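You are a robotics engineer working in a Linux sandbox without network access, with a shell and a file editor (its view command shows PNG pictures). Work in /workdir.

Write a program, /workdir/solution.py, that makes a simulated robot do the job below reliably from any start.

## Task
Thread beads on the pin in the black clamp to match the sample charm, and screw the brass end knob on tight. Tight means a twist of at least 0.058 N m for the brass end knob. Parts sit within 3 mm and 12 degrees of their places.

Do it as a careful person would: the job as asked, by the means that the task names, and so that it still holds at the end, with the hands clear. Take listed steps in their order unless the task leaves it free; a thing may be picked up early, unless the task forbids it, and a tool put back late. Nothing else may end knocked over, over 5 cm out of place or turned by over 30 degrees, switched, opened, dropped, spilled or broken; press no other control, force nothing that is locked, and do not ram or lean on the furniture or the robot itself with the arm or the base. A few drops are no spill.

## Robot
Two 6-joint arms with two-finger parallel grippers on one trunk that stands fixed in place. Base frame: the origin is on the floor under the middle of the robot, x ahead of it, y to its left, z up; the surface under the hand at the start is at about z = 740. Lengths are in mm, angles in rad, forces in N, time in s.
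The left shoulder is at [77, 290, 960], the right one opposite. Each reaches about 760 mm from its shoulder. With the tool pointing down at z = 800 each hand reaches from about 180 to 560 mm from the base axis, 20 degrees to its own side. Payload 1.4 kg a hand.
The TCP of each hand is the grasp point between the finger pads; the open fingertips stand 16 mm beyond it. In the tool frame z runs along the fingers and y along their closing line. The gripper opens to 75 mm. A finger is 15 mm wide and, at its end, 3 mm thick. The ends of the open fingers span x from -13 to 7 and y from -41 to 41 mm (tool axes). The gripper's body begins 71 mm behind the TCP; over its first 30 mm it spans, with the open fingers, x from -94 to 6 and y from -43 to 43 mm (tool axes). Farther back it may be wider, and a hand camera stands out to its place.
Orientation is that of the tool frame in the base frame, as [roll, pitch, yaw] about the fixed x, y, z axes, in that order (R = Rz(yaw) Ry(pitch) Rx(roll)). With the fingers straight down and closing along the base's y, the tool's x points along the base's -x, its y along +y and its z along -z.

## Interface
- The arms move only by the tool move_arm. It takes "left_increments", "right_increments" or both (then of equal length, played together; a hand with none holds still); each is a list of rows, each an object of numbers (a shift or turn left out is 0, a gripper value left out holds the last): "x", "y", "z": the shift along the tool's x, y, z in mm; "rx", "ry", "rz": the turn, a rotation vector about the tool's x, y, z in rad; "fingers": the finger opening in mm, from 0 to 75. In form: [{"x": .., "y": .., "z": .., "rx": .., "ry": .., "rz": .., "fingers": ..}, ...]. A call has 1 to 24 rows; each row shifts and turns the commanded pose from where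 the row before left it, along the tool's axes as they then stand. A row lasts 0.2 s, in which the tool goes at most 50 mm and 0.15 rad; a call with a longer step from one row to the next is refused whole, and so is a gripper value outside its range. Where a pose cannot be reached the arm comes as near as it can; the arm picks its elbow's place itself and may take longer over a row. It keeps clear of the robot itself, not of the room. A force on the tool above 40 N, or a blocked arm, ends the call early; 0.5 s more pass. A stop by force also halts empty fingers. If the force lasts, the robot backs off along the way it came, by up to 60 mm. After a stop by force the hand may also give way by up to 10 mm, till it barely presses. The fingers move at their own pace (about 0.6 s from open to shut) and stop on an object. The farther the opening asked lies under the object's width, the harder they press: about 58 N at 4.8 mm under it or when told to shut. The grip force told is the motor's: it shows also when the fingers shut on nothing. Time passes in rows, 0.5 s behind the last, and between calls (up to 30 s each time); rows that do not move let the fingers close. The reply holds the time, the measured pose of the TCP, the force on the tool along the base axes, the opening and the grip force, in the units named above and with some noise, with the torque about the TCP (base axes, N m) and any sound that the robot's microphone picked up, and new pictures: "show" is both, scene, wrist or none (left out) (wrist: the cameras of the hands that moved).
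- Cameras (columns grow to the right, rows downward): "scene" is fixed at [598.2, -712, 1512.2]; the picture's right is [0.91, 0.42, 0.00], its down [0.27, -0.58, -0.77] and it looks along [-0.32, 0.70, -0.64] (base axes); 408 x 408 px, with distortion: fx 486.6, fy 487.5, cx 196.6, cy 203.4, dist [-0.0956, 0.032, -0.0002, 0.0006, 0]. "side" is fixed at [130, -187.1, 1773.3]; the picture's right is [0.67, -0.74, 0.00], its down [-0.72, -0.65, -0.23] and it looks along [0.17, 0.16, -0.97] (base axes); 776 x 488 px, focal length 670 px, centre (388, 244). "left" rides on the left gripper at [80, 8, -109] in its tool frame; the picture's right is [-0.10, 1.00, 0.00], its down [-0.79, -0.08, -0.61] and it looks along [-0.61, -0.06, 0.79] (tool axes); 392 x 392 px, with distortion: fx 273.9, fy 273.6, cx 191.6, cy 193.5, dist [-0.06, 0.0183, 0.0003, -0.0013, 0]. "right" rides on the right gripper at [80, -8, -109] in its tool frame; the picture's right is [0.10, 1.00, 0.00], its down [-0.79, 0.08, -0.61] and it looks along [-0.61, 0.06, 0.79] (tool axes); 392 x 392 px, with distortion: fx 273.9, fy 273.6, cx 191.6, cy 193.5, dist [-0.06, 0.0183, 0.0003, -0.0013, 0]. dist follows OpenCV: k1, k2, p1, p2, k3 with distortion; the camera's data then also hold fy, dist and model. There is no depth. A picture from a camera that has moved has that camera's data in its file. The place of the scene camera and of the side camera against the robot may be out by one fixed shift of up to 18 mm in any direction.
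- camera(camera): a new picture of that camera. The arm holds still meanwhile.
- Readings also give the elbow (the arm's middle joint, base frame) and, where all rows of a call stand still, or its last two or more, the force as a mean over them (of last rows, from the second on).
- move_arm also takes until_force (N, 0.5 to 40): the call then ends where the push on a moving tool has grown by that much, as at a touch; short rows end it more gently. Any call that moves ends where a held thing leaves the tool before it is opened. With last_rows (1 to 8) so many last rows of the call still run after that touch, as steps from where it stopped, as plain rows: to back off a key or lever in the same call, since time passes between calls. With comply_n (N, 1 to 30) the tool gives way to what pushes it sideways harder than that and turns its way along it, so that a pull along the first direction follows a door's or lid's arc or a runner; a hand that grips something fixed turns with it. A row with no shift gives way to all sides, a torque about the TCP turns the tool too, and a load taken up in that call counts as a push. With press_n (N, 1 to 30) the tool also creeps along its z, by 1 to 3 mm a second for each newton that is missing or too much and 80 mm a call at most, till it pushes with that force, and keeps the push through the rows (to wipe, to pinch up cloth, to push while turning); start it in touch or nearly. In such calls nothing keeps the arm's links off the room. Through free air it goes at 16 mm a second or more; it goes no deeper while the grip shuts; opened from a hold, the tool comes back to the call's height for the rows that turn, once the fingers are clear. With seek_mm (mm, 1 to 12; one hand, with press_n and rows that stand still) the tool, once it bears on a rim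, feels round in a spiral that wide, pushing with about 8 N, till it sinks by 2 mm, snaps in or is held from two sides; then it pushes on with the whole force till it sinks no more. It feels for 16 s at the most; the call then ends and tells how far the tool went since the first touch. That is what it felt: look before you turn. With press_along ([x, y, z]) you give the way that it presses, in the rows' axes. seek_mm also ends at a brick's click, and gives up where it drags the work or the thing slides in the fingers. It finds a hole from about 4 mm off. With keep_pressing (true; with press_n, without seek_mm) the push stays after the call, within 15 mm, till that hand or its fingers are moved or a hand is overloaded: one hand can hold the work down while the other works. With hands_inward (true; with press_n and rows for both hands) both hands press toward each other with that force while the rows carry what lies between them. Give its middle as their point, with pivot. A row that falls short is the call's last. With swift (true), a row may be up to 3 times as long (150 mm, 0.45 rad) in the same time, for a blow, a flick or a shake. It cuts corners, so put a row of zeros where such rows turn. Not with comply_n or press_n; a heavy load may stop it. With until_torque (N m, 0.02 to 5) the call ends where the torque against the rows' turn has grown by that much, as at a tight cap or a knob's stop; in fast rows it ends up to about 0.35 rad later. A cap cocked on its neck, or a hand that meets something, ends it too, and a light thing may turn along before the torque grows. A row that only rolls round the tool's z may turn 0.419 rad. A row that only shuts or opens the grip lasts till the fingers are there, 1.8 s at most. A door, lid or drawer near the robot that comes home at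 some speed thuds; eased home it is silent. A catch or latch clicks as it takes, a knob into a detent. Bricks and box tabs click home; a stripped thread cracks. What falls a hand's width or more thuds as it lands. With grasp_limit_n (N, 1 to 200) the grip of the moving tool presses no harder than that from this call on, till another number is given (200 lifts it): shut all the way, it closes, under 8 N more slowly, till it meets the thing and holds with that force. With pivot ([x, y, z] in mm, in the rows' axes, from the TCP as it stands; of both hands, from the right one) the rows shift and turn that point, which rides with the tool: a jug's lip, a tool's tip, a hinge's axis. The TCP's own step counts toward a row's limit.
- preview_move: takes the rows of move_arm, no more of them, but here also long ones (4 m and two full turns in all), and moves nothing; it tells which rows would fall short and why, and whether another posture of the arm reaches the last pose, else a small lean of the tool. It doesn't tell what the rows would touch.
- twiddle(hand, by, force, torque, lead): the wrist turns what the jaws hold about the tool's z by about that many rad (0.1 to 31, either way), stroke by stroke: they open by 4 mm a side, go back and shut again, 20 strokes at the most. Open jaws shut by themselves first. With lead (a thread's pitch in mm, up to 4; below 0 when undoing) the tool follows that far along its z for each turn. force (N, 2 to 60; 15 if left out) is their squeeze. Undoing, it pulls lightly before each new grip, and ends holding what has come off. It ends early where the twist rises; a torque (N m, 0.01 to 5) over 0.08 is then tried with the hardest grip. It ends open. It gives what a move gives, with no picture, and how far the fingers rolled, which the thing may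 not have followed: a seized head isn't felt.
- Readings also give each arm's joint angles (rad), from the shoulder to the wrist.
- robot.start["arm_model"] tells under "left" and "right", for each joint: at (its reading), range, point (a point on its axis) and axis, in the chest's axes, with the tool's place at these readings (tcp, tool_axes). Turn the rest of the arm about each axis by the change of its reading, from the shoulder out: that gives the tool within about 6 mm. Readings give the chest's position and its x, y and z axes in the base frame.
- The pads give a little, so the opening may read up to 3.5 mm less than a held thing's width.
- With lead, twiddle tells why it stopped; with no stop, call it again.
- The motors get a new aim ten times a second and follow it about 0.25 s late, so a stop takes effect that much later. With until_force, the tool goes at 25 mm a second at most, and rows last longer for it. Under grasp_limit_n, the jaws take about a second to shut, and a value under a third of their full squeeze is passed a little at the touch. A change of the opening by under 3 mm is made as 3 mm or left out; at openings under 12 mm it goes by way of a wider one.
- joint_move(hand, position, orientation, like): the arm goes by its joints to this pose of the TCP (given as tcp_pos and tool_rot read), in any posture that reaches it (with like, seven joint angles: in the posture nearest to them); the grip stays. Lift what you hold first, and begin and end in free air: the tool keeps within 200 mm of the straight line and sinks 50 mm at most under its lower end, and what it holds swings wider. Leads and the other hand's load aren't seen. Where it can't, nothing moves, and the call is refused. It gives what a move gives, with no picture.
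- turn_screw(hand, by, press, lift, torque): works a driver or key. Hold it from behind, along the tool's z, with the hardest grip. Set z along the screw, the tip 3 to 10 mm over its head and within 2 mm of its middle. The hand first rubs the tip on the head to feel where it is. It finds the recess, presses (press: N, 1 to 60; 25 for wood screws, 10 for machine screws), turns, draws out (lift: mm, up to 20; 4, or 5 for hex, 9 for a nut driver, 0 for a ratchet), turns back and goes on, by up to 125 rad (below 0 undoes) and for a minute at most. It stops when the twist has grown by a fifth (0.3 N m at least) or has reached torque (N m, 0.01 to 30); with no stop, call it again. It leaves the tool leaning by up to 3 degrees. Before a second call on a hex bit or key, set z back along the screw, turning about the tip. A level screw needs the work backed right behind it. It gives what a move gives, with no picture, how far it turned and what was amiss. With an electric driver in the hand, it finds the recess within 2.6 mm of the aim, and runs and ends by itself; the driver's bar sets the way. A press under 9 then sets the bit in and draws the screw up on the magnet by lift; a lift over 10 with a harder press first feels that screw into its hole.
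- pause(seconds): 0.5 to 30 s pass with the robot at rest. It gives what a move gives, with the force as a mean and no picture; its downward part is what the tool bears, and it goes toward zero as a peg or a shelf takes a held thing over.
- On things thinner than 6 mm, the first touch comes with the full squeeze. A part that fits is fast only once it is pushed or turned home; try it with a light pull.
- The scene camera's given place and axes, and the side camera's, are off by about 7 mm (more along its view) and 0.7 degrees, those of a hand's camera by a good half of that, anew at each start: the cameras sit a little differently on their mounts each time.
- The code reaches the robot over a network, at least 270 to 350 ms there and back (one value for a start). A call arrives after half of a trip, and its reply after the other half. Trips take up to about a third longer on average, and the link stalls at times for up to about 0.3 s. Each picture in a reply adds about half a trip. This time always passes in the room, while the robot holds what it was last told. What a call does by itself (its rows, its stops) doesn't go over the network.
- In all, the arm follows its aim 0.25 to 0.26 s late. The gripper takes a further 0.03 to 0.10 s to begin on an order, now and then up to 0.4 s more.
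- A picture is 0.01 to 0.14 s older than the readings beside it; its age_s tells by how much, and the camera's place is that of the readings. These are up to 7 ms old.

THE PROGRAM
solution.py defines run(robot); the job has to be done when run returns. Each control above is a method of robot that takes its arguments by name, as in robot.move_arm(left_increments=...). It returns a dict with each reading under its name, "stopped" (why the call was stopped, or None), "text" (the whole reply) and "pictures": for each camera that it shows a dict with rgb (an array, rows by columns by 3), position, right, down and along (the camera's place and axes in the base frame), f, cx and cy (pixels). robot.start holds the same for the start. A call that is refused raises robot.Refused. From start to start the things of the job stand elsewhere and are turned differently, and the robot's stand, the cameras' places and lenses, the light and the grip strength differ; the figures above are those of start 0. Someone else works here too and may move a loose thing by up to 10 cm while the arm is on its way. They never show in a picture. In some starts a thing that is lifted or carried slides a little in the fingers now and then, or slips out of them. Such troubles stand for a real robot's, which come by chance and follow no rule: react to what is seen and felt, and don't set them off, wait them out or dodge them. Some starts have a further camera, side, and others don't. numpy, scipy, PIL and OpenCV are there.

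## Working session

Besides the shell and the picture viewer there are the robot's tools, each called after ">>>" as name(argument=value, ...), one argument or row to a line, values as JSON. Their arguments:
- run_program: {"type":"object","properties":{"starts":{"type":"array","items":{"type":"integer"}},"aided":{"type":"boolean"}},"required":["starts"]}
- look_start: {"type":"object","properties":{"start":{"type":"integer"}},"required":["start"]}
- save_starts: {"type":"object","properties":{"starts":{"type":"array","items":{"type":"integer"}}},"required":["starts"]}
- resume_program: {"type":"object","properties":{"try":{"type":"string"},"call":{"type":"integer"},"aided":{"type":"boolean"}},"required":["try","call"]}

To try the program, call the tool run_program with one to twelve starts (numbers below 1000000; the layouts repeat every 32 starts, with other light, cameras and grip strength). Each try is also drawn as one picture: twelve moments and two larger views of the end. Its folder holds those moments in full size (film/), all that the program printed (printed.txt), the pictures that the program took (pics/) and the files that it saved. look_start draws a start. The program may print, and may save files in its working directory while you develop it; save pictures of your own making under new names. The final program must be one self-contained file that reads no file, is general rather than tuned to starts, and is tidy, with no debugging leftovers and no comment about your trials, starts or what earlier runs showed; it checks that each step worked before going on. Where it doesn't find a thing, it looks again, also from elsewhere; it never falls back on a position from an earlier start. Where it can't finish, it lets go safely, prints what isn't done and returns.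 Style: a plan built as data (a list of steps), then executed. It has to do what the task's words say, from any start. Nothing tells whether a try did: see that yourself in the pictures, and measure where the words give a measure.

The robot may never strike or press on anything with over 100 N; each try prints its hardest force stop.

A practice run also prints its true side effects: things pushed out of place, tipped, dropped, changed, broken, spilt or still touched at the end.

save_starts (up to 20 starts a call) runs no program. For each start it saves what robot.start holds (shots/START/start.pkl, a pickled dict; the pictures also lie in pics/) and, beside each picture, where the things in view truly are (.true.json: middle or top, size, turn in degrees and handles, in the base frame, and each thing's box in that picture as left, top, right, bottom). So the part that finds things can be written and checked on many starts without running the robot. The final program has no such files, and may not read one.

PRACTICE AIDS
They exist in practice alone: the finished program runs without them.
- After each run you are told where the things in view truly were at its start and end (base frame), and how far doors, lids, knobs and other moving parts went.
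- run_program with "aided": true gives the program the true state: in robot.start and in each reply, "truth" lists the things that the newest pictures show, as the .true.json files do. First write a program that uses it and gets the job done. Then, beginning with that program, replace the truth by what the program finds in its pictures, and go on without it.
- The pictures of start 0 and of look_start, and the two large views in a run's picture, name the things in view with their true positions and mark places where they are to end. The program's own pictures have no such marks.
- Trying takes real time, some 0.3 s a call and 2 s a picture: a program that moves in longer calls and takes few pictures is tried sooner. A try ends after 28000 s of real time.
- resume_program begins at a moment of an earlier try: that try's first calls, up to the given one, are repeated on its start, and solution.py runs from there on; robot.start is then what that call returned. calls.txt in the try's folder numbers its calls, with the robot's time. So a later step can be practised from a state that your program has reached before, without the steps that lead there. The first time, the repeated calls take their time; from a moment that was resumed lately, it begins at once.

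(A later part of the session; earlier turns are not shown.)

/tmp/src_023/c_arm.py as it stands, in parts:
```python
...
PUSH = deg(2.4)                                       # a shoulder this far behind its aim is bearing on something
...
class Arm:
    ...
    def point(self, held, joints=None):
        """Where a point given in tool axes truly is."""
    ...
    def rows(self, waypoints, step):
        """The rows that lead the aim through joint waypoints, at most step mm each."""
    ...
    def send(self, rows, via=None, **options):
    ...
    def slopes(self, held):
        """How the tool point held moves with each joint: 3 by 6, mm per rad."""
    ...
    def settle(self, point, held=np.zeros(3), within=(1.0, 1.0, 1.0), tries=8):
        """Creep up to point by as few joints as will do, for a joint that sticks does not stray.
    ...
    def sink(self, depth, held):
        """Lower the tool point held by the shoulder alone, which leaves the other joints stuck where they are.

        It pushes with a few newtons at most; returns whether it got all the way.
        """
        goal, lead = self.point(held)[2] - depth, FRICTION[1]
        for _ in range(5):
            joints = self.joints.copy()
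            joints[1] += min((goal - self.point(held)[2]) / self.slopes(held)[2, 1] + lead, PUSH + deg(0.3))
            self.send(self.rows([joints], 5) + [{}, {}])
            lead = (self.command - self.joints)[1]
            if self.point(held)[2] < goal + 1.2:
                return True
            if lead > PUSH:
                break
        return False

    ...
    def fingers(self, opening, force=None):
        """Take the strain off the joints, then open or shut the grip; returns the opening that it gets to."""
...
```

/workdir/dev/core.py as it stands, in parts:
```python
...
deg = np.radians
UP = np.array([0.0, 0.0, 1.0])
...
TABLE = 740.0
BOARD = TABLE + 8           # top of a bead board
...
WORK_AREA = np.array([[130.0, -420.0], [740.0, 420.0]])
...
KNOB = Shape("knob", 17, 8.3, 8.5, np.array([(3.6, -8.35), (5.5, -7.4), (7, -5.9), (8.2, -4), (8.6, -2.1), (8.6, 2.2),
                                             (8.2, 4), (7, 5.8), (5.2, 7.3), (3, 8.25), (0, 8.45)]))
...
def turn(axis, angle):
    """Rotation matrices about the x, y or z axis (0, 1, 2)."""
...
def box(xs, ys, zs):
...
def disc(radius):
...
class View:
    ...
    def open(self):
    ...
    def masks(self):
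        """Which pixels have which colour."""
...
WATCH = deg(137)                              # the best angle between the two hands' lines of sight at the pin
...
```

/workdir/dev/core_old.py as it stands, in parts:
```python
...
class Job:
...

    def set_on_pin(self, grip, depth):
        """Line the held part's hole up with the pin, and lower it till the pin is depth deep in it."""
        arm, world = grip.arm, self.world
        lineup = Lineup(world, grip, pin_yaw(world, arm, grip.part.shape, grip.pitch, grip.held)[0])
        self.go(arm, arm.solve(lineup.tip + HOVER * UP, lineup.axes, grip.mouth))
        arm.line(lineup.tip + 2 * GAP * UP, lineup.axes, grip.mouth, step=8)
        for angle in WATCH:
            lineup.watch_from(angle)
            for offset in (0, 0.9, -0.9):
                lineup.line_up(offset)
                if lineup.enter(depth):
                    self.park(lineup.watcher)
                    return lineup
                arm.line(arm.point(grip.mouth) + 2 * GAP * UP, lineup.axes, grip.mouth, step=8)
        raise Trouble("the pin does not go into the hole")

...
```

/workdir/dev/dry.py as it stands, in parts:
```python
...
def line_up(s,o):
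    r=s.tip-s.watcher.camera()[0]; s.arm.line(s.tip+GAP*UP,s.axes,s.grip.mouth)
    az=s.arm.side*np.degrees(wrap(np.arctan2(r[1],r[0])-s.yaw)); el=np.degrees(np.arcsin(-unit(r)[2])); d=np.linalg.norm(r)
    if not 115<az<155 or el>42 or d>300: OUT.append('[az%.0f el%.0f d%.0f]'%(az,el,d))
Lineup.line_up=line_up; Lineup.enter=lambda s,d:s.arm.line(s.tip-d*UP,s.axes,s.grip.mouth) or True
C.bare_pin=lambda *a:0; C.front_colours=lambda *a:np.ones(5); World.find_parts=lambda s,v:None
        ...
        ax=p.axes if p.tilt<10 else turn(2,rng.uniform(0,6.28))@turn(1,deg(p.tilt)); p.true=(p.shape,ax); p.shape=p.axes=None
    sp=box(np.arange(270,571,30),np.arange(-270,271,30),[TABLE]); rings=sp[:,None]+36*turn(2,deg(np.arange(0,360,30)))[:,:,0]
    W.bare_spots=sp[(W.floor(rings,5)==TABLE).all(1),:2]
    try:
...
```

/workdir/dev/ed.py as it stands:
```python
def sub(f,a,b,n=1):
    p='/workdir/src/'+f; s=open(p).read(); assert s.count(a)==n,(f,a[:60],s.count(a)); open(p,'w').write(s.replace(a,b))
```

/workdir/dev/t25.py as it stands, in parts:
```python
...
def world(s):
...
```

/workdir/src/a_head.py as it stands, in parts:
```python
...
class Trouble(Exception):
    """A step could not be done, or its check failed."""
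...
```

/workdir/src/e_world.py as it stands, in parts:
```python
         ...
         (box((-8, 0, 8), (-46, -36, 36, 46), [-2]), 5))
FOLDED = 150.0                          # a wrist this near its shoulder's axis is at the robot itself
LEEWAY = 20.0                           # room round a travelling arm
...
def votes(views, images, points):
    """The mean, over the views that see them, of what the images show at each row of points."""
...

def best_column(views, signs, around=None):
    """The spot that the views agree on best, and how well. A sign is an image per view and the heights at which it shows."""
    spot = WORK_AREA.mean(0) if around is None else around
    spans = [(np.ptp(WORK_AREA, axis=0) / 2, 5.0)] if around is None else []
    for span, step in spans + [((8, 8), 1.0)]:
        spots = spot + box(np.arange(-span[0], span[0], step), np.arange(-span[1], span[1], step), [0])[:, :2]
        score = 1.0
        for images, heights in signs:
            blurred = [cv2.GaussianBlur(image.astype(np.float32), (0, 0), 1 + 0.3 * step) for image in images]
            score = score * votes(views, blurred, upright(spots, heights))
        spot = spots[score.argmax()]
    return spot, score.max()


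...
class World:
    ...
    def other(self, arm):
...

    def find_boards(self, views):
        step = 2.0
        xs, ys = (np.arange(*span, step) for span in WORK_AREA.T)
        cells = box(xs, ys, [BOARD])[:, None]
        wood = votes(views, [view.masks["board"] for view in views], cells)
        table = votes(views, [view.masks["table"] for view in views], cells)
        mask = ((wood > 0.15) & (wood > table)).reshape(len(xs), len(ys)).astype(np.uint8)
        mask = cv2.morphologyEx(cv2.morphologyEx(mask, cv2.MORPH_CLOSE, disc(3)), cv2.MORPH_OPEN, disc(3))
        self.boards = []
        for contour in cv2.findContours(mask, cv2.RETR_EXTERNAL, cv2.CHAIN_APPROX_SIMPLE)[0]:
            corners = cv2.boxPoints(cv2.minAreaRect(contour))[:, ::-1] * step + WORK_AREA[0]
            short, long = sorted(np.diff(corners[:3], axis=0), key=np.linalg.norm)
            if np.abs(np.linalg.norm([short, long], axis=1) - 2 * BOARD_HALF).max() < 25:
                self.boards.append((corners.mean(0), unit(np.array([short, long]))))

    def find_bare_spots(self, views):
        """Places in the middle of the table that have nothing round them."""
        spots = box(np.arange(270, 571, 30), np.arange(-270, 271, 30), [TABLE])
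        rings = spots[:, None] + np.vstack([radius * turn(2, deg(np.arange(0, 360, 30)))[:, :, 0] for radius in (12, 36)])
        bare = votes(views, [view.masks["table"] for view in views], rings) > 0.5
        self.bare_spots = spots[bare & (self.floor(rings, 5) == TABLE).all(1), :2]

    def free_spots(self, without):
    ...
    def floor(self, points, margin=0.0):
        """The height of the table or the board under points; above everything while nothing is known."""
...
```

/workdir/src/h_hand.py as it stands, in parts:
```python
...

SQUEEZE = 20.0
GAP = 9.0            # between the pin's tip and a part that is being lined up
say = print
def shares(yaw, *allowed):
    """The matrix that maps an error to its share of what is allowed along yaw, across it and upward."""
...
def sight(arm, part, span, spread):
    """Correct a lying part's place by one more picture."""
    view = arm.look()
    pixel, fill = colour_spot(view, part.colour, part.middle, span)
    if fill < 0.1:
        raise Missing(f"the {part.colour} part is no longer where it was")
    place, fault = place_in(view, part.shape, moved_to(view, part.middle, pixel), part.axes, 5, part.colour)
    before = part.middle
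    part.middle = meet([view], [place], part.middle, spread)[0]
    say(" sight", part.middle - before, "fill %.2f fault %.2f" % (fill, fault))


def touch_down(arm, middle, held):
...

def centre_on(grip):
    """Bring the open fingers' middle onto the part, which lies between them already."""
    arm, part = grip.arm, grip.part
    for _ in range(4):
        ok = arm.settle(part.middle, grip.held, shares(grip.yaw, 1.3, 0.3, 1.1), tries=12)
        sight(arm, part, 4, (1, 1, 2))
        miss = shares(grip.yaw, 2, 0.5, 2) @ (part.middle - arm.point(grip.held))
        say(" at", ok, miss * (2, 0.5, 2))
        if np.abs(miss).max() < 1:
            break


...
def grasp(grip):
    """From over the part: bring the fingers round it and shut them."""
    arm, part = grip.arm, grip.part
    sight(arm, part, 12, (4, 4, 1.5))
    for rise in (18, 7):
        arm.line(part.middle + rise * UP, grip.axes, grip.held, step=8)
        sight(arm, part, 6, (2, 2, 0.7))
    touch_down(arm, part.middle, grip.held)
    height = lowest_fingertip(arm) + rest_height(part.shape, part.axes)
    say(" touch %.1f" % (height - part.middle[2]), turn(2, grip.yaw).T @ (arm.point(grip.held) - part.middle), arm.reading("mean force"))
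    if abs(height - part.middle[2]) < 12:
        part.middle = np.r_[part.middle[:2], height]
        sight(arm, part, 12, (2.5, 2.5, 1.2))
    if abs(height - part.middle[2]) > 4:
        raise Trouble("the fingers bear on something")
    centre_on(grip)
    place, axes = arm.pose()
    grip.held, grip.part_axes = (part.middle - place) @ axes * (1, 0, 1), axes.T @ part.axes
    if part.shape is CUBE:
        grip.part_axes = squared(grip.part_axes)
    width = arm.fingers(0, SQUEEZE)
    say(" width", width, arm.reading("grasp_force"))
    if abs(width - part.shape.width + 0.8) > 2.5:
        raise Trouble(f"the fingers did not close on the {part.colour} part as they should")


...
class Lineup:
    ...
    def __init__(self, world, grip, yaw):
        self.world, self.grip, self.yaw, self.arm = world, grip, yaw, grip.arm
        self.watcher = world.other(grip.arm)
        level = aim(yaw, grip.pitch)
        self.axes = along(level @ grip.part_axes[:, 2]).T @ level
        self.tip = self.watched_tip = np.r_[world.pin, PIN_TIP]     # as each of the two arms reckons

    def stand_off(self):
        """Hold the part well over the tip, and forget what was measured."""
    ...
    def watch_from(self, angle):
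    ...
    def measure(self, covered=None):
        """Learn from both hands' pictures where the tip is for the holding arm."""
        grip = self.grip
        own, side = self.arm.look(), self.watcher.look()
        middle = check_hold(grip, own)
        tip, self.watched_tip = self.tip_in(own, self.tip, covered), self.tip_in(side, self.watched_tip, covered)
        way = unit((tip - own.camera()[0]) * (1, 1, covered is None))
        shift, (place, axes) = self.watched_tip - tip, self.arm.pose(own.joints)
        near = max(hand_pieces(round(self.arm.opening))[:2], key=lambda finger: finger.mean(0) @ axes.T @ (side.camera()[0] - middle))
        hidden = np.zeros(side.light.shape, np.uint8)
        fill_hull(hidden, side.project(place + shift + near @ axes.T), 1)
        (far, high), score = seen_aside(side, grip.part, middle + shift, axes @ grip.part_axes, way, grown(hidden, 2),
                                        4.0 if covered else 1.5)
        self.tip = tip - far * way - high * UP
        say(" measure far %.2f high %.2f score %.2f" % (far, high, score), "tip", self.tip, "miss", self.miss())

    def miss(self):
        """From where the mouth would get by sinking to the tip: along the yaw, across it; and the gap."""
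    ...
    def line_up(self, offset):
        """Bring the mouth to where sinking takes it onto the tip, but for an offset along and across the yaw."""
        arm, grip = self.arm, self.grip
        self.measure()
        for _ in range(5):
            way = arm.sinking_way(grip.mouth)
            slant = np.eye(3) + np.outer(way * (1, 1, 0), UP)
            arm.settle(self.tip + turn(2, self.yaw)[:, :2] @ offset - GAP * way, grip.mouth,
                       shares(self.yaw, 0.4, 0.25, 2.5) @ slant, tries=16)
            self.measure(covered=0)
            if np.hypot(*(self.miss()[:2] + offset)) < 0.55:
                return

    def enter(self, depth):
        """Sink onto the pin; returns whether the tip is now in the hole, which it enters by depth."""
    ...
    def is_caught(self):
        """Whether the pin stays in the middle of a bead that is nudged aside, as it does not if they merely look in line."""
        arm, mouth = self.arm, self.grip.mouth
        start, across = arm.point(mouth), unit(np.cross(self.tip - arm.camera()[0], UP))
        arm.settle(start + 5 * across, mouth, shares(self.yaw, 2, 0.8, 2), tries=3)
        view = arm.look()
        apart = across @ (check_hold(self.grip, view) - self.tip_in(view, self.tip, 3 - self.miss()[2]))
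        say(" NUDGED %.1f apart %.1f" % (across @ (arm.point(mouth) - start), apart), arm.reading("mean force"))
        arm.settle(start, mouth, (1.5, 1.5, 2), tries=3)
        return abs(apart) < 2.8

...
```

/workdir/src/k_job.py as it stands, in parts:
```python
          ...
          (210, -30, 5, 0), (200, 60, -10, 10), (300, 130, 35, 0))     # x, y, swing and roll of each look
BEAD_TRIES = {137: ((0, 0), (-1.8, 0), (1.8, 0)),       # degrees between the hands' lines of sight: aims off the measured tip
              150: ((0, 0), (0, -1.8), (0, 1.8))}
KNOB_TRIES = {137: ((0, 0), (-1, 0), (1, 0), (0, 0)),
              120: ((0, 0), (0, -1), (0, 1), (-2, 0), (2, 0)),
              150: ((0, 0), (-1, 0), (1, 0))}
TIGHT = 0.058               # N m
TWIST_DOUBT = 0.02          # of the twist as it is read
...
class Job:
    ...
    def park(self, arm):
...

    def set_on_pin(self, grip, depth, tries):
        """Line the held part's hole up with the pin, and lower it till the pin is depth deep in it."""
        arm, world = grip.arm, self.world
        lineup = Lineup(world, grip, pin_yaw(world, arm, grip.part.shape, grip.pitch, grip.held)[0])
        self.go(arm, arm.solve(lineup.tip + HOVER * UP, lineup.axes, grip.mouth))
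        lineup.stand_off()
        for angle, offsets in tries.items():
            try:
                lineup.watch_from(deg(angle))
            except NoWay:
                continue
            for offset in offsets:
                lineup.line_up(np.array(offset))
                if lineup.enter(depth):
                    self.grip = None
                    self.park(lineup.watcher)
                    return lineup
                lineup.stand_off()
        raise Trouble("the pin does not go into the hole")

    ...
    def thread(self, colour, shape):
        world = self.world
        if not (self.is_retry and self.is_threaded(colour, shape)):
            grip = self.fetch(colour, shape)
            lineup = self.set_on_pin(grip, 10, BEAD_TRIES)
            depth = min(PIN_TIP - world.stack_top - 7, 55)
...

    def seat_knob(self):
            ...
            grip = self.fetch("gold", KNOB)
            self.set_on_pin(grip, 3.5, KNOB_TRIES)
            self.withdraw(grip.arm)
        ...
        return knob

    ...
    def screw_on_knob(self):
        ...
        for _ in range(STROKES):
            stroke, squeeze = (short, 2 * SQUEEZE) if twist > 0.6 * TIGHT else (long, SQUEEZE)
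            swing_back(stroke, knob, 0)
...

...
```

```bash
cd /workdir/dev; python - <<'EOF'
from ed import sub
# table outline
sub('e_world.py','''    def find_boards(self, views):
        step = 2.0
        xs, ys = (np.arange(*span, step) for span in WORK_AREA.T)
        cells = box(xs, ys, [BOARD])[:, None]
        wood = votes(views, [view.masks["board"] for view in views], cells)
        table = votes(views, [view.masks["table"] for view in views], cells)
        mask = ((wood > 0.15) & (wood > table)).reshape(len(xs), len(ys)).astype(np.uint8)
''','''    def find_boards(self, views):
        wood = floor_plan(views, "board", BOARD)
        mask = ((wood > 0.15) & (wood > floor_plan(views, "table", BOARD))).astype(np.uint8)
''')
sub('e_world.py','[:, ::-1] * step + WORK_AREA[0]','[:, ::-1] * CELL + WORK_AREA[0]')
sub('e_world.py','''        """Places in the middle of the table that have nothing round them."""
        spots = box(np.arange(270, 571, 30), np.arange(-270, 271, 30), [TABLE])
        rings = spots[:, None] + np.vstack([radius * turn(2, deg(np.arange(0, 360, 30)))[:, :, 0] for radius in (12, 36)])
        bare = votes(views, [view.masks["table"] for view in views], rings) > 0.5
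        self.bare_spots = spots[bare & (self.floor(rings, 5) == TABLE).all(1), :2]
''','''        """Places on the table, well away from its edges and from the boards."""
        top = (floor_plan(views, "table", TABLE) + floor_plan(views, "board", TABLE) > 0.62).astype(np.uint8)
        top = np.pad(cv2.morphologyEx(top, cv2.MORPH_OPEN, disc(4)), 40)
        inland = cv2.distanceTransform(cv2.morphologyEx(top, cv2.MORPH_CLOSE, disc(30)), cv2.DIST_L2, 5)[40:-40, 40:-40]
        spots = box(np.arange(270, 601, 30), np.arange(-300, 301, 30), [TABLE])
        cells = ((spots[:, :2] - WORK_AREA[0]) / CELL).astype(int)
        self.bare_spots = spots[(inland[tuple(cells.T)] * CELL > 55) & (self.floor(spots, 35) == TABLE), :2]
''')
sub('e_world.py','''def best_column(''','''def floor_plan(views, kind, height):
    """For each cell of the work area at this height, the share of the views that show this kind of surface there."""
    xs, ys = (np.arange(*span, CELL) for span in WORK_AREA.T)
    return votes(views, [view.masks[kind] for view in views], box(xs, ys, [height])[:, None]).reshape(len(xs), len(ys))


def best_column(''')
sub('e_world.py','''FOLDED =''','''CELL = 2.0                              # of a floor plan
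FOLDED =''')
# sink
sub('c_arm.py','''            joints = self.joints.copy()
            joints[1] += min((goal - self.point(held)[2]) / self.slopes(held)[2, 1] + lead, PUSH + deg(0.3))
            self.send(self.rows([joints], 5) + [{}, {}])
            lead = (self.command - self.joints)[1]
            if self.point(held)[2] < goal + 1.2:
                return True
            if lead > PUSH:
                break
''','''            start, height, slope = self.joints, self.point(held)[2], self.slopes(held)[2, 1]
            step = min((goal - height) / slope + lead, PUSH + deg(0.3))
            self.send(self.rows([start + step * np.eye(6)[1]], 5) + [{}, {}])
            lead, sunk = (self.command - self.joints)[1], height - self.point(held)[2]
            if height - sunk < goal + 1.2:
                return True
            skids = sunk < 0.6 and slope * (start - self.joints)[1] > 1.5
            if lead > PUSH or skids:
                break
''')
# grasp
sub('h_hand.py','''    """Correct a lying part's place by one more picture."""''','''    """Correct a lying part's place by one more picture; returns by how much."""''')
sub('h_hand.py','''    say(" sight", part.middle - before, "fill %.2f fault %.2f" % (fill, fault))
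''','''    say(" sight", part.middle - before, "fill %.2f fault %.2f" % (fill, fault))
    return np.linalg.norm(part.middle - before)
''')
sub('h_hand.py','''def centre_on(grip):
    """Bring the open fingers' middle onto the part, which lies between them already."""
    arm, part = grip.arm, grip.part
    for _ in range(4):
        ok = arm.settle(part.middle, grip.held, shares(grip.yaw, 1.3, 0.3, 1.1), tries=12)
        sight(arm, part, 4, (1, 1, 2))
        miss = shares(grip.yaw, 2, 0.5, 2) @ (part.middle - arm.point(grip.held))
        say(" at", ok, miss * (2, 0.5, 2))
        if np.abs(miss).max() < 1:
            break
''','''def centre_on(grip, lowest):
    """Bring the open fingers' middle onto the part, which lies between them already, but not below lowest."""
    arm, part = grip.arm, grip.part
    for _ in range(4):
        ok = arm.settle(np.maximum(part.middle, lowest * UP - 1e4 * (1 - UP)), grip.held, shares(grip.yaw, 1.3, 0.3, 1.1), tries=12)
        sight(arm, part, 4, (1, 1, 2))
        miss = shares(grip.yaw, 2, 0.5, 2.5) @ (part.middle - arm.point(grip.held))
        say(" at", ok, miss * (2, 0.5, 2.5))
        if np.abs(miss).max() < 1:
            return
    if (np.abs(miss) > (1.7, 4, 1.7)).any():
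        raise Trouble(f"the fingers do not get round the {part.colour} part")
''')
sub('h_hand.py','''        ok = arm.settle(np.maximum(part.middle, lowest * UP - 1e4 * (1 - UP)), grip.held, shares(grip.yaw, 1.3, 0.3, 1.1), tries=12)
''','''        goal = np.r_[part.middle[:2], max(part.middle[2], lowest)]
        ok = arm.settle(goal, grip.held, shares(grip.yaw, 1.3, 0.3, 1.1), tries=12)
''')
sub('h_hand.py','    centre_on(grip)\n','    centre_on(grip, height - 0.8)\n')
sub('h_hand.py','''    sight(arm, part, 12, (4, 4, 1.5))
''','''    if sight(arm, part, 14, (4, 4, 1.5)) > 7:
        raise Trouble(f"the {part.colour} part has been moved, and may have rolled over")
''')
sub('h_hand.py','SQUEEZE = 20.0\n','LIGHT, FIRM = 20.0, 40.0     # squeezes\n')
sub('h_hand.py','width = arm.fingers(0, SQUEEZE)','width = arm.fingers(0, FIRM if part.shape is KNOB else (LIGHT + FIRM) / 2)')
sub('k_job.py','(short, 2 * SQUEEZE) if twist > 0.6 * TIGHT else (long, SQUEEZE)','(short, FIRM) if twist > 0.6 * TIGHT else (long, LIGHT)')
# line-up
sub('h_hand.py','''        """Learn from both hands' pictures where the tip is for the holding arm."""''','''        """Learn from both hands' pictures where the tip is for the holding arm; returns whether they showed it clearly."""''')
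sub('h_hand.py','''"tip", self.tip, "miss", self.miss())
''','''"tip", self.tip, "miss", self.miss())
        return score > 0.33
''')
sub('h_hand.py','''        """Bring the mouth to where sinking takes it onto the tip, but for an offset along and across the yaw."""
        arm, grip = self.arm, self.grip
        self.measure()
        for _ in range(5):
''','''        """Bring the mouth to where sinking takes it onto the tip, but for an offset along and across the yaw.

        Returns whether it got near enough there to try.
        """
        arm, grip = self.arm, self.grip
        if not self.measure():
            return False
        for _ in range(6):
''')
sub('h_hand.py','''            self.measure(covered=0)
            if np.hypot(*(self.miss()[:2] + offset)) < 0.55:
                return
''','''            if not self.measure(covered=0):
                return False
            if np.hypot(*(self.miss()[:2] + offset)) < self.leeway:
                break
        return np.hypot(*(self.miss()[:2] + offset)) < 3 * self.leeway
''')
sub('h_hand.py','''        self.watcher = world.other(grip.arm)
''','''        self.watcher = world.other(grip.arm)
        self.leeway = 0.55 if grip.part.shape is KNOB else 0.9      # half of what the hole forgives
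''')
sub('h_hand.py','return abs(apart) < 2.8','return abs(apart) < 3')
sub('k_job.py','''BEAD_TRIES = {137: ((0, 0), (-1.8, 0), (1.8, 0)),       # degrees between the hands' lines of sight: aims off the measured tip
              150: ((0, 0), (0, -1.8), (0, 1.8))}
KNOB_TRIES = {137: ((0, 0), (-1, 0), (1, 0), (0, 0)),
              120: ((0, 0), (0, -1), (0, 1), (-2, 0), (2, 0)),
              150: ((0, 0), (-1, 0), (1, 0))}
''','''TRIES = ((0, 0, 0), (9, -2, 0), (-5, 2, 0),       # at the pin: degrees that the watching hand moves round,
         (4, 0, 0), (14, 0, -2), (-2, 0, 2))      # and leeways by which the aim is shifted along and across
''')
sub('k_job.py','def set_on_pin(self, grip, depth, tries):','def set_on_pin(self, grip, depth):')
sub('k_job.py','''        for angle, offsets in tries.items():
            try:
                lineup.watch_from(deg(angle))
            except NoWay:
                continue
            for offset in offsets:
                lineup.line_up(np.array(offset))
                if lineup.enter(depth):
                    self.grip = None
                    self.park(lineup.watcher)
                    return lineup
                lineup.stand_off()
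''','''        for angle, *shift in TRIES:
            try:
                lineup.watch_from(WATCH + deg(angle))
            except NoWay:
                continue
            if lineup.line_up(lineup.leeway * np.array(shift)) and lineup.enter(depth):
                self.grip = None
                self.park(lineup.watcher)
                return lineup
            lineup.stand_off()
''')
sub('k_job.py',', 10, BEAD_TRIES)',', 10)'); sub('k_job.py',', 3.5, KNOB_TRIES)',', 3.5)')
EOF
sed -i 's/s.arm.line(s.tip+GAP\*UP,s.axes,s.grip.mouth)$/s.arm.line(s.tip+GAP*UP,s.axes,s.grip.mouth)/; s/^Lineup.line_up=line_up;/Lineup.line_up=lambda s,o:line_up(s,o) or True;/' dry.py
python - <<'EOF'
s=open('/workdir/dev/dry.py').read()
s=s.replace("W.bare_spots=sp[(W.floor(rings,5)==TABLE).all(1),:2]","W.bare_spots=sp[(W.floor(sp,35)==TABLE)&(sp[:,0]>W.pin[0]-165)&(abs(sp[:,1]-W.pin[1])<245),:2]").replace("np.arange(270,571,30),np.arange(-270,271,30)","np.arange(270,601,30),np.arange(-300,301,30)")
open('/workdir/dev/dry.py','w').write(s)
EOF
cd ..; sh dev/lint.sh; cd dev; timeout 500 python t94.py 024_start48 024_start82 024_start64 024_start47 023_start49 024_start53 024_start63 023_start55 023_start58
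```

```text
(no output)
```

View /workdir/dev/m.png

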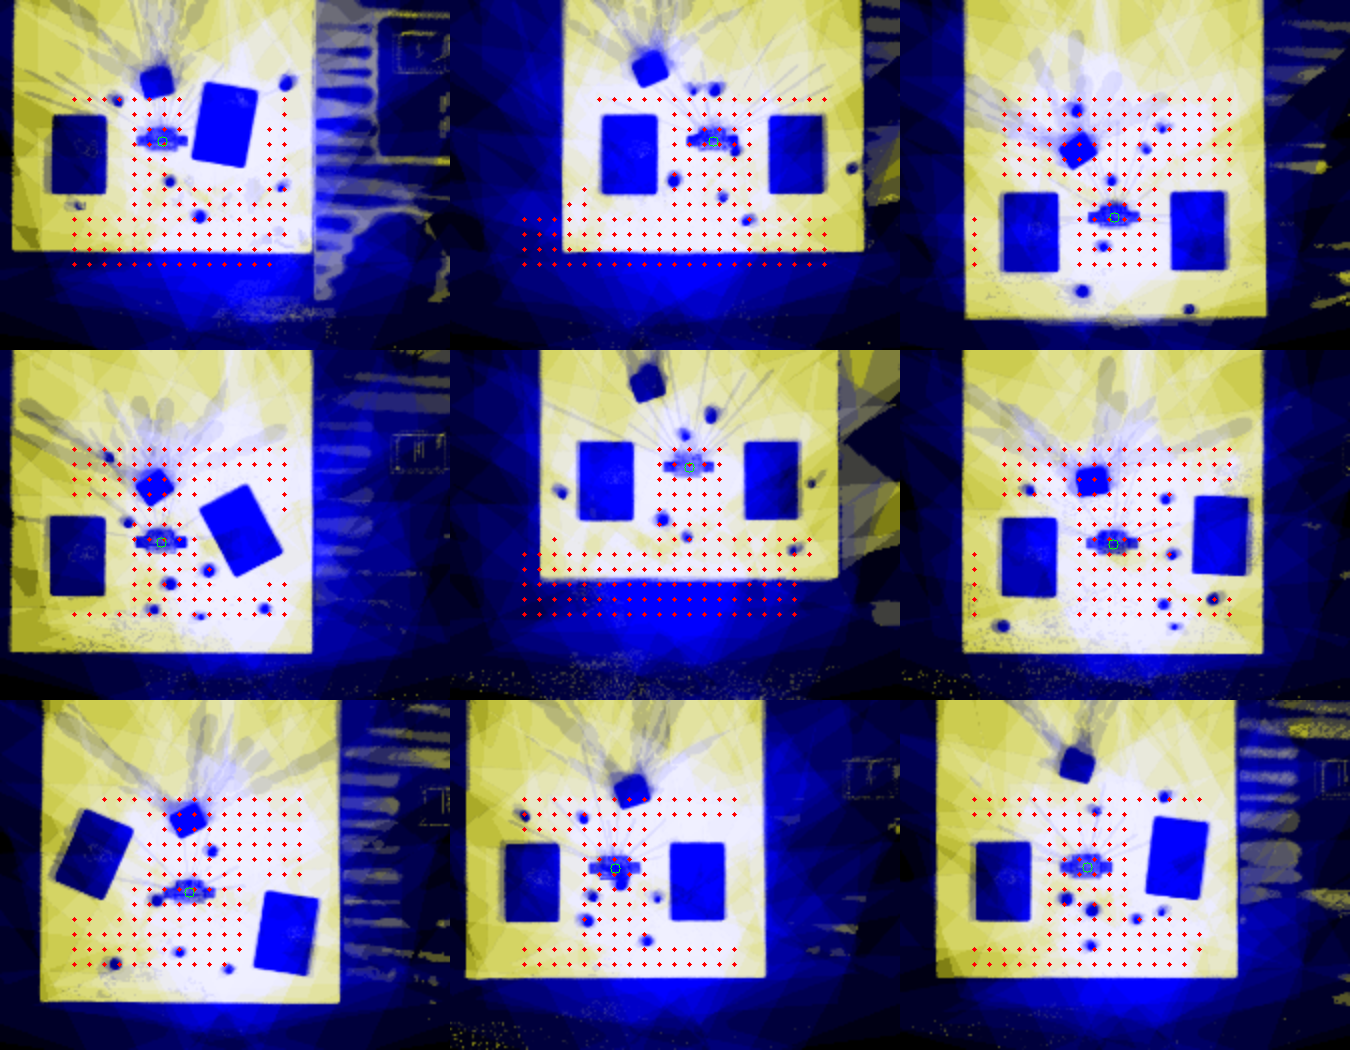

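```bash
cd /workdir; wc -l src/*.py; cat src/e_world.py
```

```text
    33 src/a_head.py
   149 src/b_geom.py
   216 src/c_arm.py
   288 src/d_view.py
   295 src/e_world.py
   352 src/f_fit.py
   202 src/g_plan.py
   291 src/h_hand.py
   364 src/k_job.py
  2190 total


# ---------------------------------------------------------------- where things are

BOARD_HALF = np.array([52.0, 76.0])
PEGS = box((-24, 24), (-48, 0, 48), [0])[:, :2]
CLAMP = ((box((-18, 18), np.linspace(-24, 24, 7), [6]), 6), (box((-9, 0, 9), (-24, 24), [6]), 6),     # balls that fill it
         (box((-22, 22), (-28, 28), [10]), 2.5), (box((-7, 7), (-14, 0, 14), [24]), 12),
         (box((-8, 0, 8), (-46, -36, 36, 46), [-2]), 5))
CELL = 2.0                              # of a floor plan
FOLDED = 150.0                          # a wrist this near its shoulder's axis is at the robot itself
LEEWAY = 20.0                           # room round a travelling arm
SIGHT_LINE = turn(1, deg(-23)) @ UP     # in tool axes, from the camera past the fingertips


@dataclass(eq=False)
class Part:
    """A loose bead or the knob."""
    colour: str
    middle: np.ndarray
    size: float = 0.0            # as it looks from afar
    yellowness: float = 0.0
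    shape: Shape = None          # known once it has been seen from close by
    axes: np.ndarray = None      # the third runs along the hole
    tried: list = field(default_factory=list)    # grips that have been tried where it lies

    @property
    def is_upright(self):
        return self.axes[2, 2] > 0.999


def upright(spots, heights):
    """Points at each of the heights over each spot."""
    spots = np.asarray(spots, float)[..., None, :2]
    return np.concatenate(np.broadcast_arrays(spots[..., :1], spots[..., 1:], np.reshape(heights, (-1, 1))), -1)


def votes(views, images, points):
    """The mean, over the views that see them, of what the images show at each row of points."""
    total, count = 0.0, 0.0
    for view, image in zip(views, images):
        pixels = view.project(points)
        seen = sample(view.free, pixels, 0)
        total = total + (sample(image, pixels, 0) * seen).sum(-1)
        count = count + seen.sum(-1)
    return total / (count + points.shape[-2])


def floor_plan(views, kind, height):
    """For each cell of the work area at this height, the share of the views that show this kind of surface there."""
    xs, ys = (np.arange(*span, CELL) for span in WORK_AREA.T)
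    return votes(views, [view.masks[kind] for view in views], box(xs, ys, [height])[:, None]).reshape(len(xs), len(ys))


def best_column(views, signs, around=None):
    """The spot that the views agree on best, and how well. A sign is an image per view and the heights at which it shows."""
    spot = WORK_AREA.mean(0) if around is None else around
    spans = [(np.ptp(WORK_AREA, axis=0) / 2, 5.0)] if around is None else []
    for span, step in spans + [((8, 8), 1.0)]:
        spots = spot + box(np.arange(-span[0], span[0], step), np.arange(-span[1], span[1], step), [0])[:, :2]
        score = 1.0
        for images, heights in signs:
            blurred = [cv2.GaussianBlur(image.astype(np.float32), (0, 0), 1 + 0.3 * step) for image in images]
            score = score * votes(views, blurred, upright(spots, heights))
        spot = spots[score.argmax()]
    return spot, score.max()


def thin_lines(view):
    """Where a picture shows a thin line that is darker than both its sides."""
    logs = np.log(cv2.GaussianBlur(view.rgb[..., 2], (0, 0), 0.7) + 10)
    return np.clip(cv2.morphologyEx(logs, cv2.MORPH_BLACKHAT, disc(4)) / 0.5, 0, 1)


def bead_colours(view):
    """Where a picture shows bead colours in patches as wide as a bead."""
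    mask = narrow(np.any([view.masks[colour] for colour in COLOURS], axis=0), 31).astype(np.uint8)
    return cv2.morphologyEx(cv2.morphologyEx(mask, cv2.MORPH_CLOSE, disc(2)), cv2.MORPH_OPEN, disc(3))


@lru_cache(None)
def hand_faces(opening):
    return [np.unique(ConvexHull(piece).equations.round(4), axis=0) for piece in hand_pieces(opening)]


@lru_cache(None)
def hand_points(opening):
    """Points that fill the hand, in tool axes."""
    grid = box(np.arange(-110, 111, 22), np.arange(-55, 56, 22), np.arange(-183, 20, 22))
    outside = np.min([(grid @ faces[:, :3].T + faces[:, 3]).max(1) for faces in hand_faces(opening)], axis=0)
    return np.vstack([grid[(outside < 6) & (outside > -20)], *hand_pieces(opening)[:2]])


class World:
    """What stands on the table, and how far an arm keeps from it."""

    def __init__(self, arms):
        self.arms = arms
        self.pin = self.sample = None
        self.stack_top = COLLAR
        self.boards, self.parts = [], []
        self.bare_spots = np.zeros((0, 2))

    def other(self, arm):
        return self.arms[arm is self.arms[0]]

    def find_fixtures(self, views):
        black = [cv2.dilate((view.masks["black"] & view.free).astype(np.uint8), disc(4)) for view in views]
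        self.pin, pin_score = best_column(views, [([thin_lines(view) for view in views], np.linspace(COLLAR + 15, PIN_TIP - 8, 5)),
                                                  (black, [TABLE + 18])], self.pin)
        self.sample, sample_score = best_column(views, [([bead_colours(view) for view in views],
                                                         np.linspace(COLLAR, PIN_TIP - 20, 5))], self.sample)
        if pin_score < 0.12:
            raise Trouble("the pin in its clamp is not in sight")
        if sample_score < 0.3:
            raise Trouble("the sample charm is not in sight")

    def find_boards(self, views):
        wood = floor_plan(views, "board", BOARD)
        mask = ((wood > 0.15) & (wood > floor_plan(views, "table", BOARD))).astype(np.uint8)
        mask = cv2.morphologyEx(cv2.morphologyEx(mask, cv2.MORPH_CLOSE, disc(3)), cv2.MORPH_OPEN, disc(3))
        self.boards = []
        for contour in cv2.findContours(mask, cv2.RETR_EXTERNAL, cv2.CHAIN_APPROX_SIMPLE)[0]:
            corners = cv2.boxPoints(cv2.minAreaRect(contour))[:, ::-1] * CELL + WORK_AREA[0]
            short, long = sorted(np.diff(corners[:3], axis=0), key=np.linalg.norm)
            if np.abs(np.linalg.norm([short, long], axis=1) - 2 * BOARD_HALF).max() < 25:
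                self.boards.append((corners.mean(0), unit(np.array([short, long]))))

    def find_bare_spots(self, views):
        """Places on the table, well away from its edges and from the boards."""
        top = (floor_plan(views, "table", TABLE) + floor_plan(views, "board", TABLE) > 0.62).astype(np.uint8)
        top = np.pad(cv2.morphologyEx(top, cv2.MORPH_OPEN, disc(4)), 40)
        inland = cv2.distanceTransform(cv2.morphologyEx(top, cv2.MORPH_CLOSE, disc(30)), cv2.DIST_L2, 5)[40:-40, 40:-40]
        spots = box(np.arange(270, 601, 30), np.arange(-300, 301, 30), [TABLE])
        cells = ((spots[:, :2] - WORK_AREA[0]) / CELL).astype(int)
        self.bare_spots = spots[(inland[tuple(cells.T)] * CELL > 55) & (self.floor(spots, 35) == TABLE), :2]

    def free_spots(self, without):
        """The bare spots with the most room round them, now that parts may have come or gone."""
        things = [(self.pin, 60), (self.sample, 50)] + [(part.middle[:2], 10) for part in self.parts if part is not without]
        room = np.min([np.linalg.norm(self.bare_spots - place, axis=1) - radius for place, radius in things], axis=0)
        return self.bare_spots[room > min(45, 0.8 * room.max(initial=0))]

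    def floor(self, points, margin=0.0):
        """The height of the table or the board under points; above everything while nothing is known."""
        height = np.full(points.shape[:-1], TABLE if self.pin is not None else SAMPLE_TOP + 25)
        for middle, axes in self.boards:
            height[(np.abs((points[..., :2] - middle) @ axes.T) < BOARD_HALF + margin).all(-1)] = BOARD
        return height

    def is_loose(self, blob):
        """Whether a blob is neither a bit of the clamp nor of a charm."""
        place, camera = blob.place(), blob.view.camera()[0]
        if (np.abs(place[:2] - self.pin) < (26, 56)).all() or np.linalg.norm(place[:2] - self.sample) < 36:
            return False
        columns = np.vstack([upright(self.sample, np.arange(TABLE + 15, SAMPLE_TOP, 6)),
                             upright(self.pin, np.arange(COLLAR, self.stack_top, 6))])
        return np.linalg.norm(np.cross(columns - camera, unit(place - camera)), axis=1).min() > 17

    def find_parts(self, views):
        """Gather the blobs that several views agree on, and note those that are not known yet."""
        blobs = [blob for view in views for blob in view.blobs if self.is_loose(blob)]
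        places = np.array([blob.place() for blob in blobs]).reshape(-1, 3)
        colours = np.array([blob.colour for blob in blobs])
        apart = np.linalg.norm(places[:, None, :2] - places[:, :2], axis=-1)
        alike, left = (apart < 10) & (colours[:, None] == colours), np.ones(len(blobs), bool)
        while (alike & left)[left].sum(1).max(initial=0) >= 2:
            first = ((alike & left).sum(1) * left).argmax()
            group = np.flatnonzero(alike[first] & left)
            new = Part(colours[first], np.median(places[group], axis=0), np.median([blobs[i].size() for i in group]),
                       np.median([blobs[i].yellowness for i in group]))
            if not any(part.colour == new.colour and np.linalg.norm(part.middle - new.middle) < 14 for part in self.parts):
                self.parts.append(new)
            left &= ~(apart[first] < np.where(colours == colours[first], 24, 14))

    def obstacles(self, arm, without):
        """Balls (x, y, z, radius) that cover the things, with the room that each needs."""
        groups = [(box([BEAM_FRONT - 12], np.arange(-400, 401, 20), [BEAM_TOP - 12]), 20),
                  (upright(shoulder(arm.side), [880, 930, 980]), 55)]
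        if self.pin is not None:
            groups += [(np.r_[self.pin, TABLE] + places, radius) for places, radius in CLAMP]
            groups += [(upright(self.sample, np.linspace(TABLE + 20, SAMPLE_TOP - 9, 12)), 16),
                       (upright(self.sample + 22 * turn(2, deg(np.arange(0, 360, 45)))[:, :2, 0], [TABLE + 10]), 20)]
            if "pin" not in without:
                groups += [(upright(self.pin, np.arange(self.stack_top - 8, COLLAR - 8, -12)), 15),
                           (upright(self.pin, np.arange(PIN_TIP - 1, self.stack_top, -8)), 7)]
        groups += [(part.middle, 12) for part in self.parts if part not in without]
        groups += [(upright(middle + PEGS @ axes, [BOARD + 3]), 6) for middle, axes in self.boards]
        other = self.other(arm)
        if other not in without:
            links, (place, axes) = chain(other.side, other.joints)[0], other.pose()
            groups += [(np.linspace(*links[2:4], 5), 74), (links[5], 55),
                       (place + hand_points(round(other.opening)) @ axes.T - 10 * UP, 22)]
        return np.vstack([np.pad(np.reshape(points, (-1, 3)), ((0, 0), (0, 1)), constant_values=radius)
                          for points, radius in groups])

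    def clearance(self, arm, joints, opening=None, without=(), graze=False):
        """The room to spare round the arm at each row of joint readings; below zero it is too near something.

        With graze, fingertips that just clear the ground count as clear.
        """
        opening = round(arm.opening if opening is None else opening)
        balls = self.obstacles(arm, without)
        links, tcp, axes = chain(arm.side, joints + sag(joints) + arm.errors[:6])
        tcp = tcp + arm.errors[6:9]
        local = (balls[:, :3] - tcp[:, None]) @ axes
        room = [((local @ faces[:, :3].T + faces[:, 3]).max(-1) - balls[:, 3]).min(-1) for faces in hand_faces(opening)]
        for point, radius in [*((point, 50) for point in np.linspace(*links[2:4], 5)[1:]), (links[5], 40)]:
            apart = np.linalg.norm(balls[:, :3] - (point + arm.errors[6:9])[:, None], axis=-1)
            room.append((apart - balls[:, 3]).min(-1) - radius)
        room.append(np.linalg.norm((links[4] - shoulder(arm.side))[:, :2], axis=1) - FOLDED)
        corners = np.vstack(hand_pieces(opening))
        points = tcp[:, None] + corners @ axes.swapaxes(1, 2)
        ground = np.maximum((points[..., 0] < BEAM_FRONT + 5) * (BEAM_TOP + 5), self.floor(points, 4))
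        over = points[..., 2] - ground - np.where(corners[:, 2] > 0, 0, 4)
        room.append(np.where(graze & (corners[:, 2] > 0) & (over > 0.5), np.inf, over).min(-1))
        return np.min(room, axis=0)

    def route(self, arm, goal, without=()):
        """Joint waypoints from where the arm is to goal that keep clear of everything."""
        pair = np.array([arm.joints, goal])
        ends, slack = arm.pose(pair)[0], np.minimum(self.clearance(arm, pair, without=without), 7) - 2
        random = np.random.default_rng(0)

        def is_clear(start, end, growth):
            """Whether the joints can go straight; the room asked grows with the distance from the route's ends."""
            far = np.linalg.norm(np.diff(forward(arm.side, np.linspace(start, end, 5))[0], axis=0), axis=1).sum()
            path = np.linspace(start, end, int(far / 10 + np.abs(end - start).max() / 0.08) + 2)
            away = np.linalg.norm(arm.pose(path)[0][:, None] - ends, axis=-1)
            needed = np.minimum((slack + growth * away).min(1), LEEWAY)
            return all((self.clearance(arm, path[some], without=without) >= needed[some]).all()
                       for some in (slice(0, None, 5), slice(None)))

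        def exits(joints, growth, count):
            place, axes = arm.pose(joints)
            ways = np.array([UP, UP, -axes[:, 2], -axes[:, 2] * (1, 1, 0)])[np.arange(count) % 4]
            shifts = unit(random.normal(size=(count, 3)) * random.uniform(0.05, 0.9, (count, 1)) + ways)
            tips = np.outer(random.normal(0.1, 0.2, count), np.cross(place - shoulder(arm.side), UP) / 450)
            vias = arm.solve(place + shifts * random.uniform(20, 230, (count, 1)), Rotation.from_rotvec(tips).as_matrix() @ axes)
            vias = vias[joint_room(vias) > 0.05]
            vias = vias[self.clearance(arm, vias, without=without) > LEEWAY] if len(vias) else vias
            return [joints] + [via for via in vias if is_clear(joints, via, growth)]

        if is_clear(*pair, 0.2):
            return pair[1:]
        for growth, count in ((0.2, 70), (0.07, 250), (0.015, 250)):
            paths = [np.array([pair[0], out, back, pair[1]])
                     for out, back in itertools.product(*(exits(joints, growth, count) for joints in pair))]
            paths.sort(key=lambda path: np.linalg.norm(np.diff(path, axis=0) * (4, 4, 3, 2, 2, 1), axis=1).sum())
            for path in paths[:60] + paths[60::max(1, len(paths) // 150)]:
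                if is_clear(path[1], path[2], growth):
                    return np.array([b for a, b in itertools.pairwise(path) if np.any(a != b)])
        raise NoWay(f"the {arm.name} arm has no clear way")

    def in_sight(self, arm, joints, target, without=()):
        """For rows of joint readings: whether nothing stands between the camera and target."""
        balls = self.obstacles(arm, without)
        balls = balls[np.linalg.norm(balls[:, :3] - target, axis=1) > balls[:, 3] + 14] + (0, 0, 0, 4)
        line = target + np.linspace(0.06, 1, 20)[:, None, None] * (arm.camera(joints)[0] - target)
        past_beam = (line[..., 0] > BEAM_FRONT + 10) | (line[..., 2] > BEAM_TOP + 8)
        return (past_beam & (np.linalg.norm(line[..., None, :] - balls[:, :3], axis=-1) > balls[:, 3]).all(2)).all(0)

    def viewpoints(self, arm, target, yaw, pitch, distance, aside=0.0, latitude=deg(75)):
        """Yields joint readings for a look at target and how far they are from the wish, the nearest first.

        aside rolls the hand out of the level; latitude is how far the yaw may differ.
        """
        changes = box(np.linspace(-latitude, latitude, 13), deg(np.arange(-30, 61, 6)), np.arange(0, 260, 20))
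        cost = np.linalg.norm(changes / (latitude / 3, deg(15), 50), axis=1)
        yaws, pitches, distances = (changes + (yaw, pitch, distance)).T
        axes = aim(yaws, pitches) @ turn(0, aside)
        held = arm.mount()[0] * (1, 0, 1) + np.outer(distances, SIGHT_LINE)
        options = arm.solve(target - np.einsum("nij,nj->ni", axes, held), axes)
        if self.sample is not None and target[2] > COLLAR and np.linalg.norm(target[:2] - self.sample) > 30:
            behind = (self.sample - target[:2]) @ turn(2, yaws)[:, :2, :2]
            cost = cost + 2 * ((behind[:, 0] > 0) & (np.abs(behind[:, 1]) < 40))
        order = np.argsort(cost)
        order = order[joint_room(options[order]) > deg(3)]
        for first in range(0, len(order), 100):
            some = order[first:first + 100]
            good = (self.clearance(arm, options[some]) > LEEWAY - 2) & self.in_sight(arm, options[some], target)
            if good.any():
                yield options[some[good][0]], cost[some[good][0]]

    def route_to_view(self, arm, *wish, **options):
        """Joint waypoints to the best of the viewpoints that the arm can get to."""
        for joints, _ in itertools.islice(self.viewpoints(arm, *wish, **options), 5):
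            with suppress(NoWay):
                return self.route(arm, joints)
        raise NoWay(f"the {arm.name} hand finds no place to look from")


def heading(arm, point):
    """The yaw of the line from the arm's shoulder to point."""
    return np.arctan2(point[1] - shoulder(arm.side)[1], point[0] - shoulder(arm.side)[0])
```

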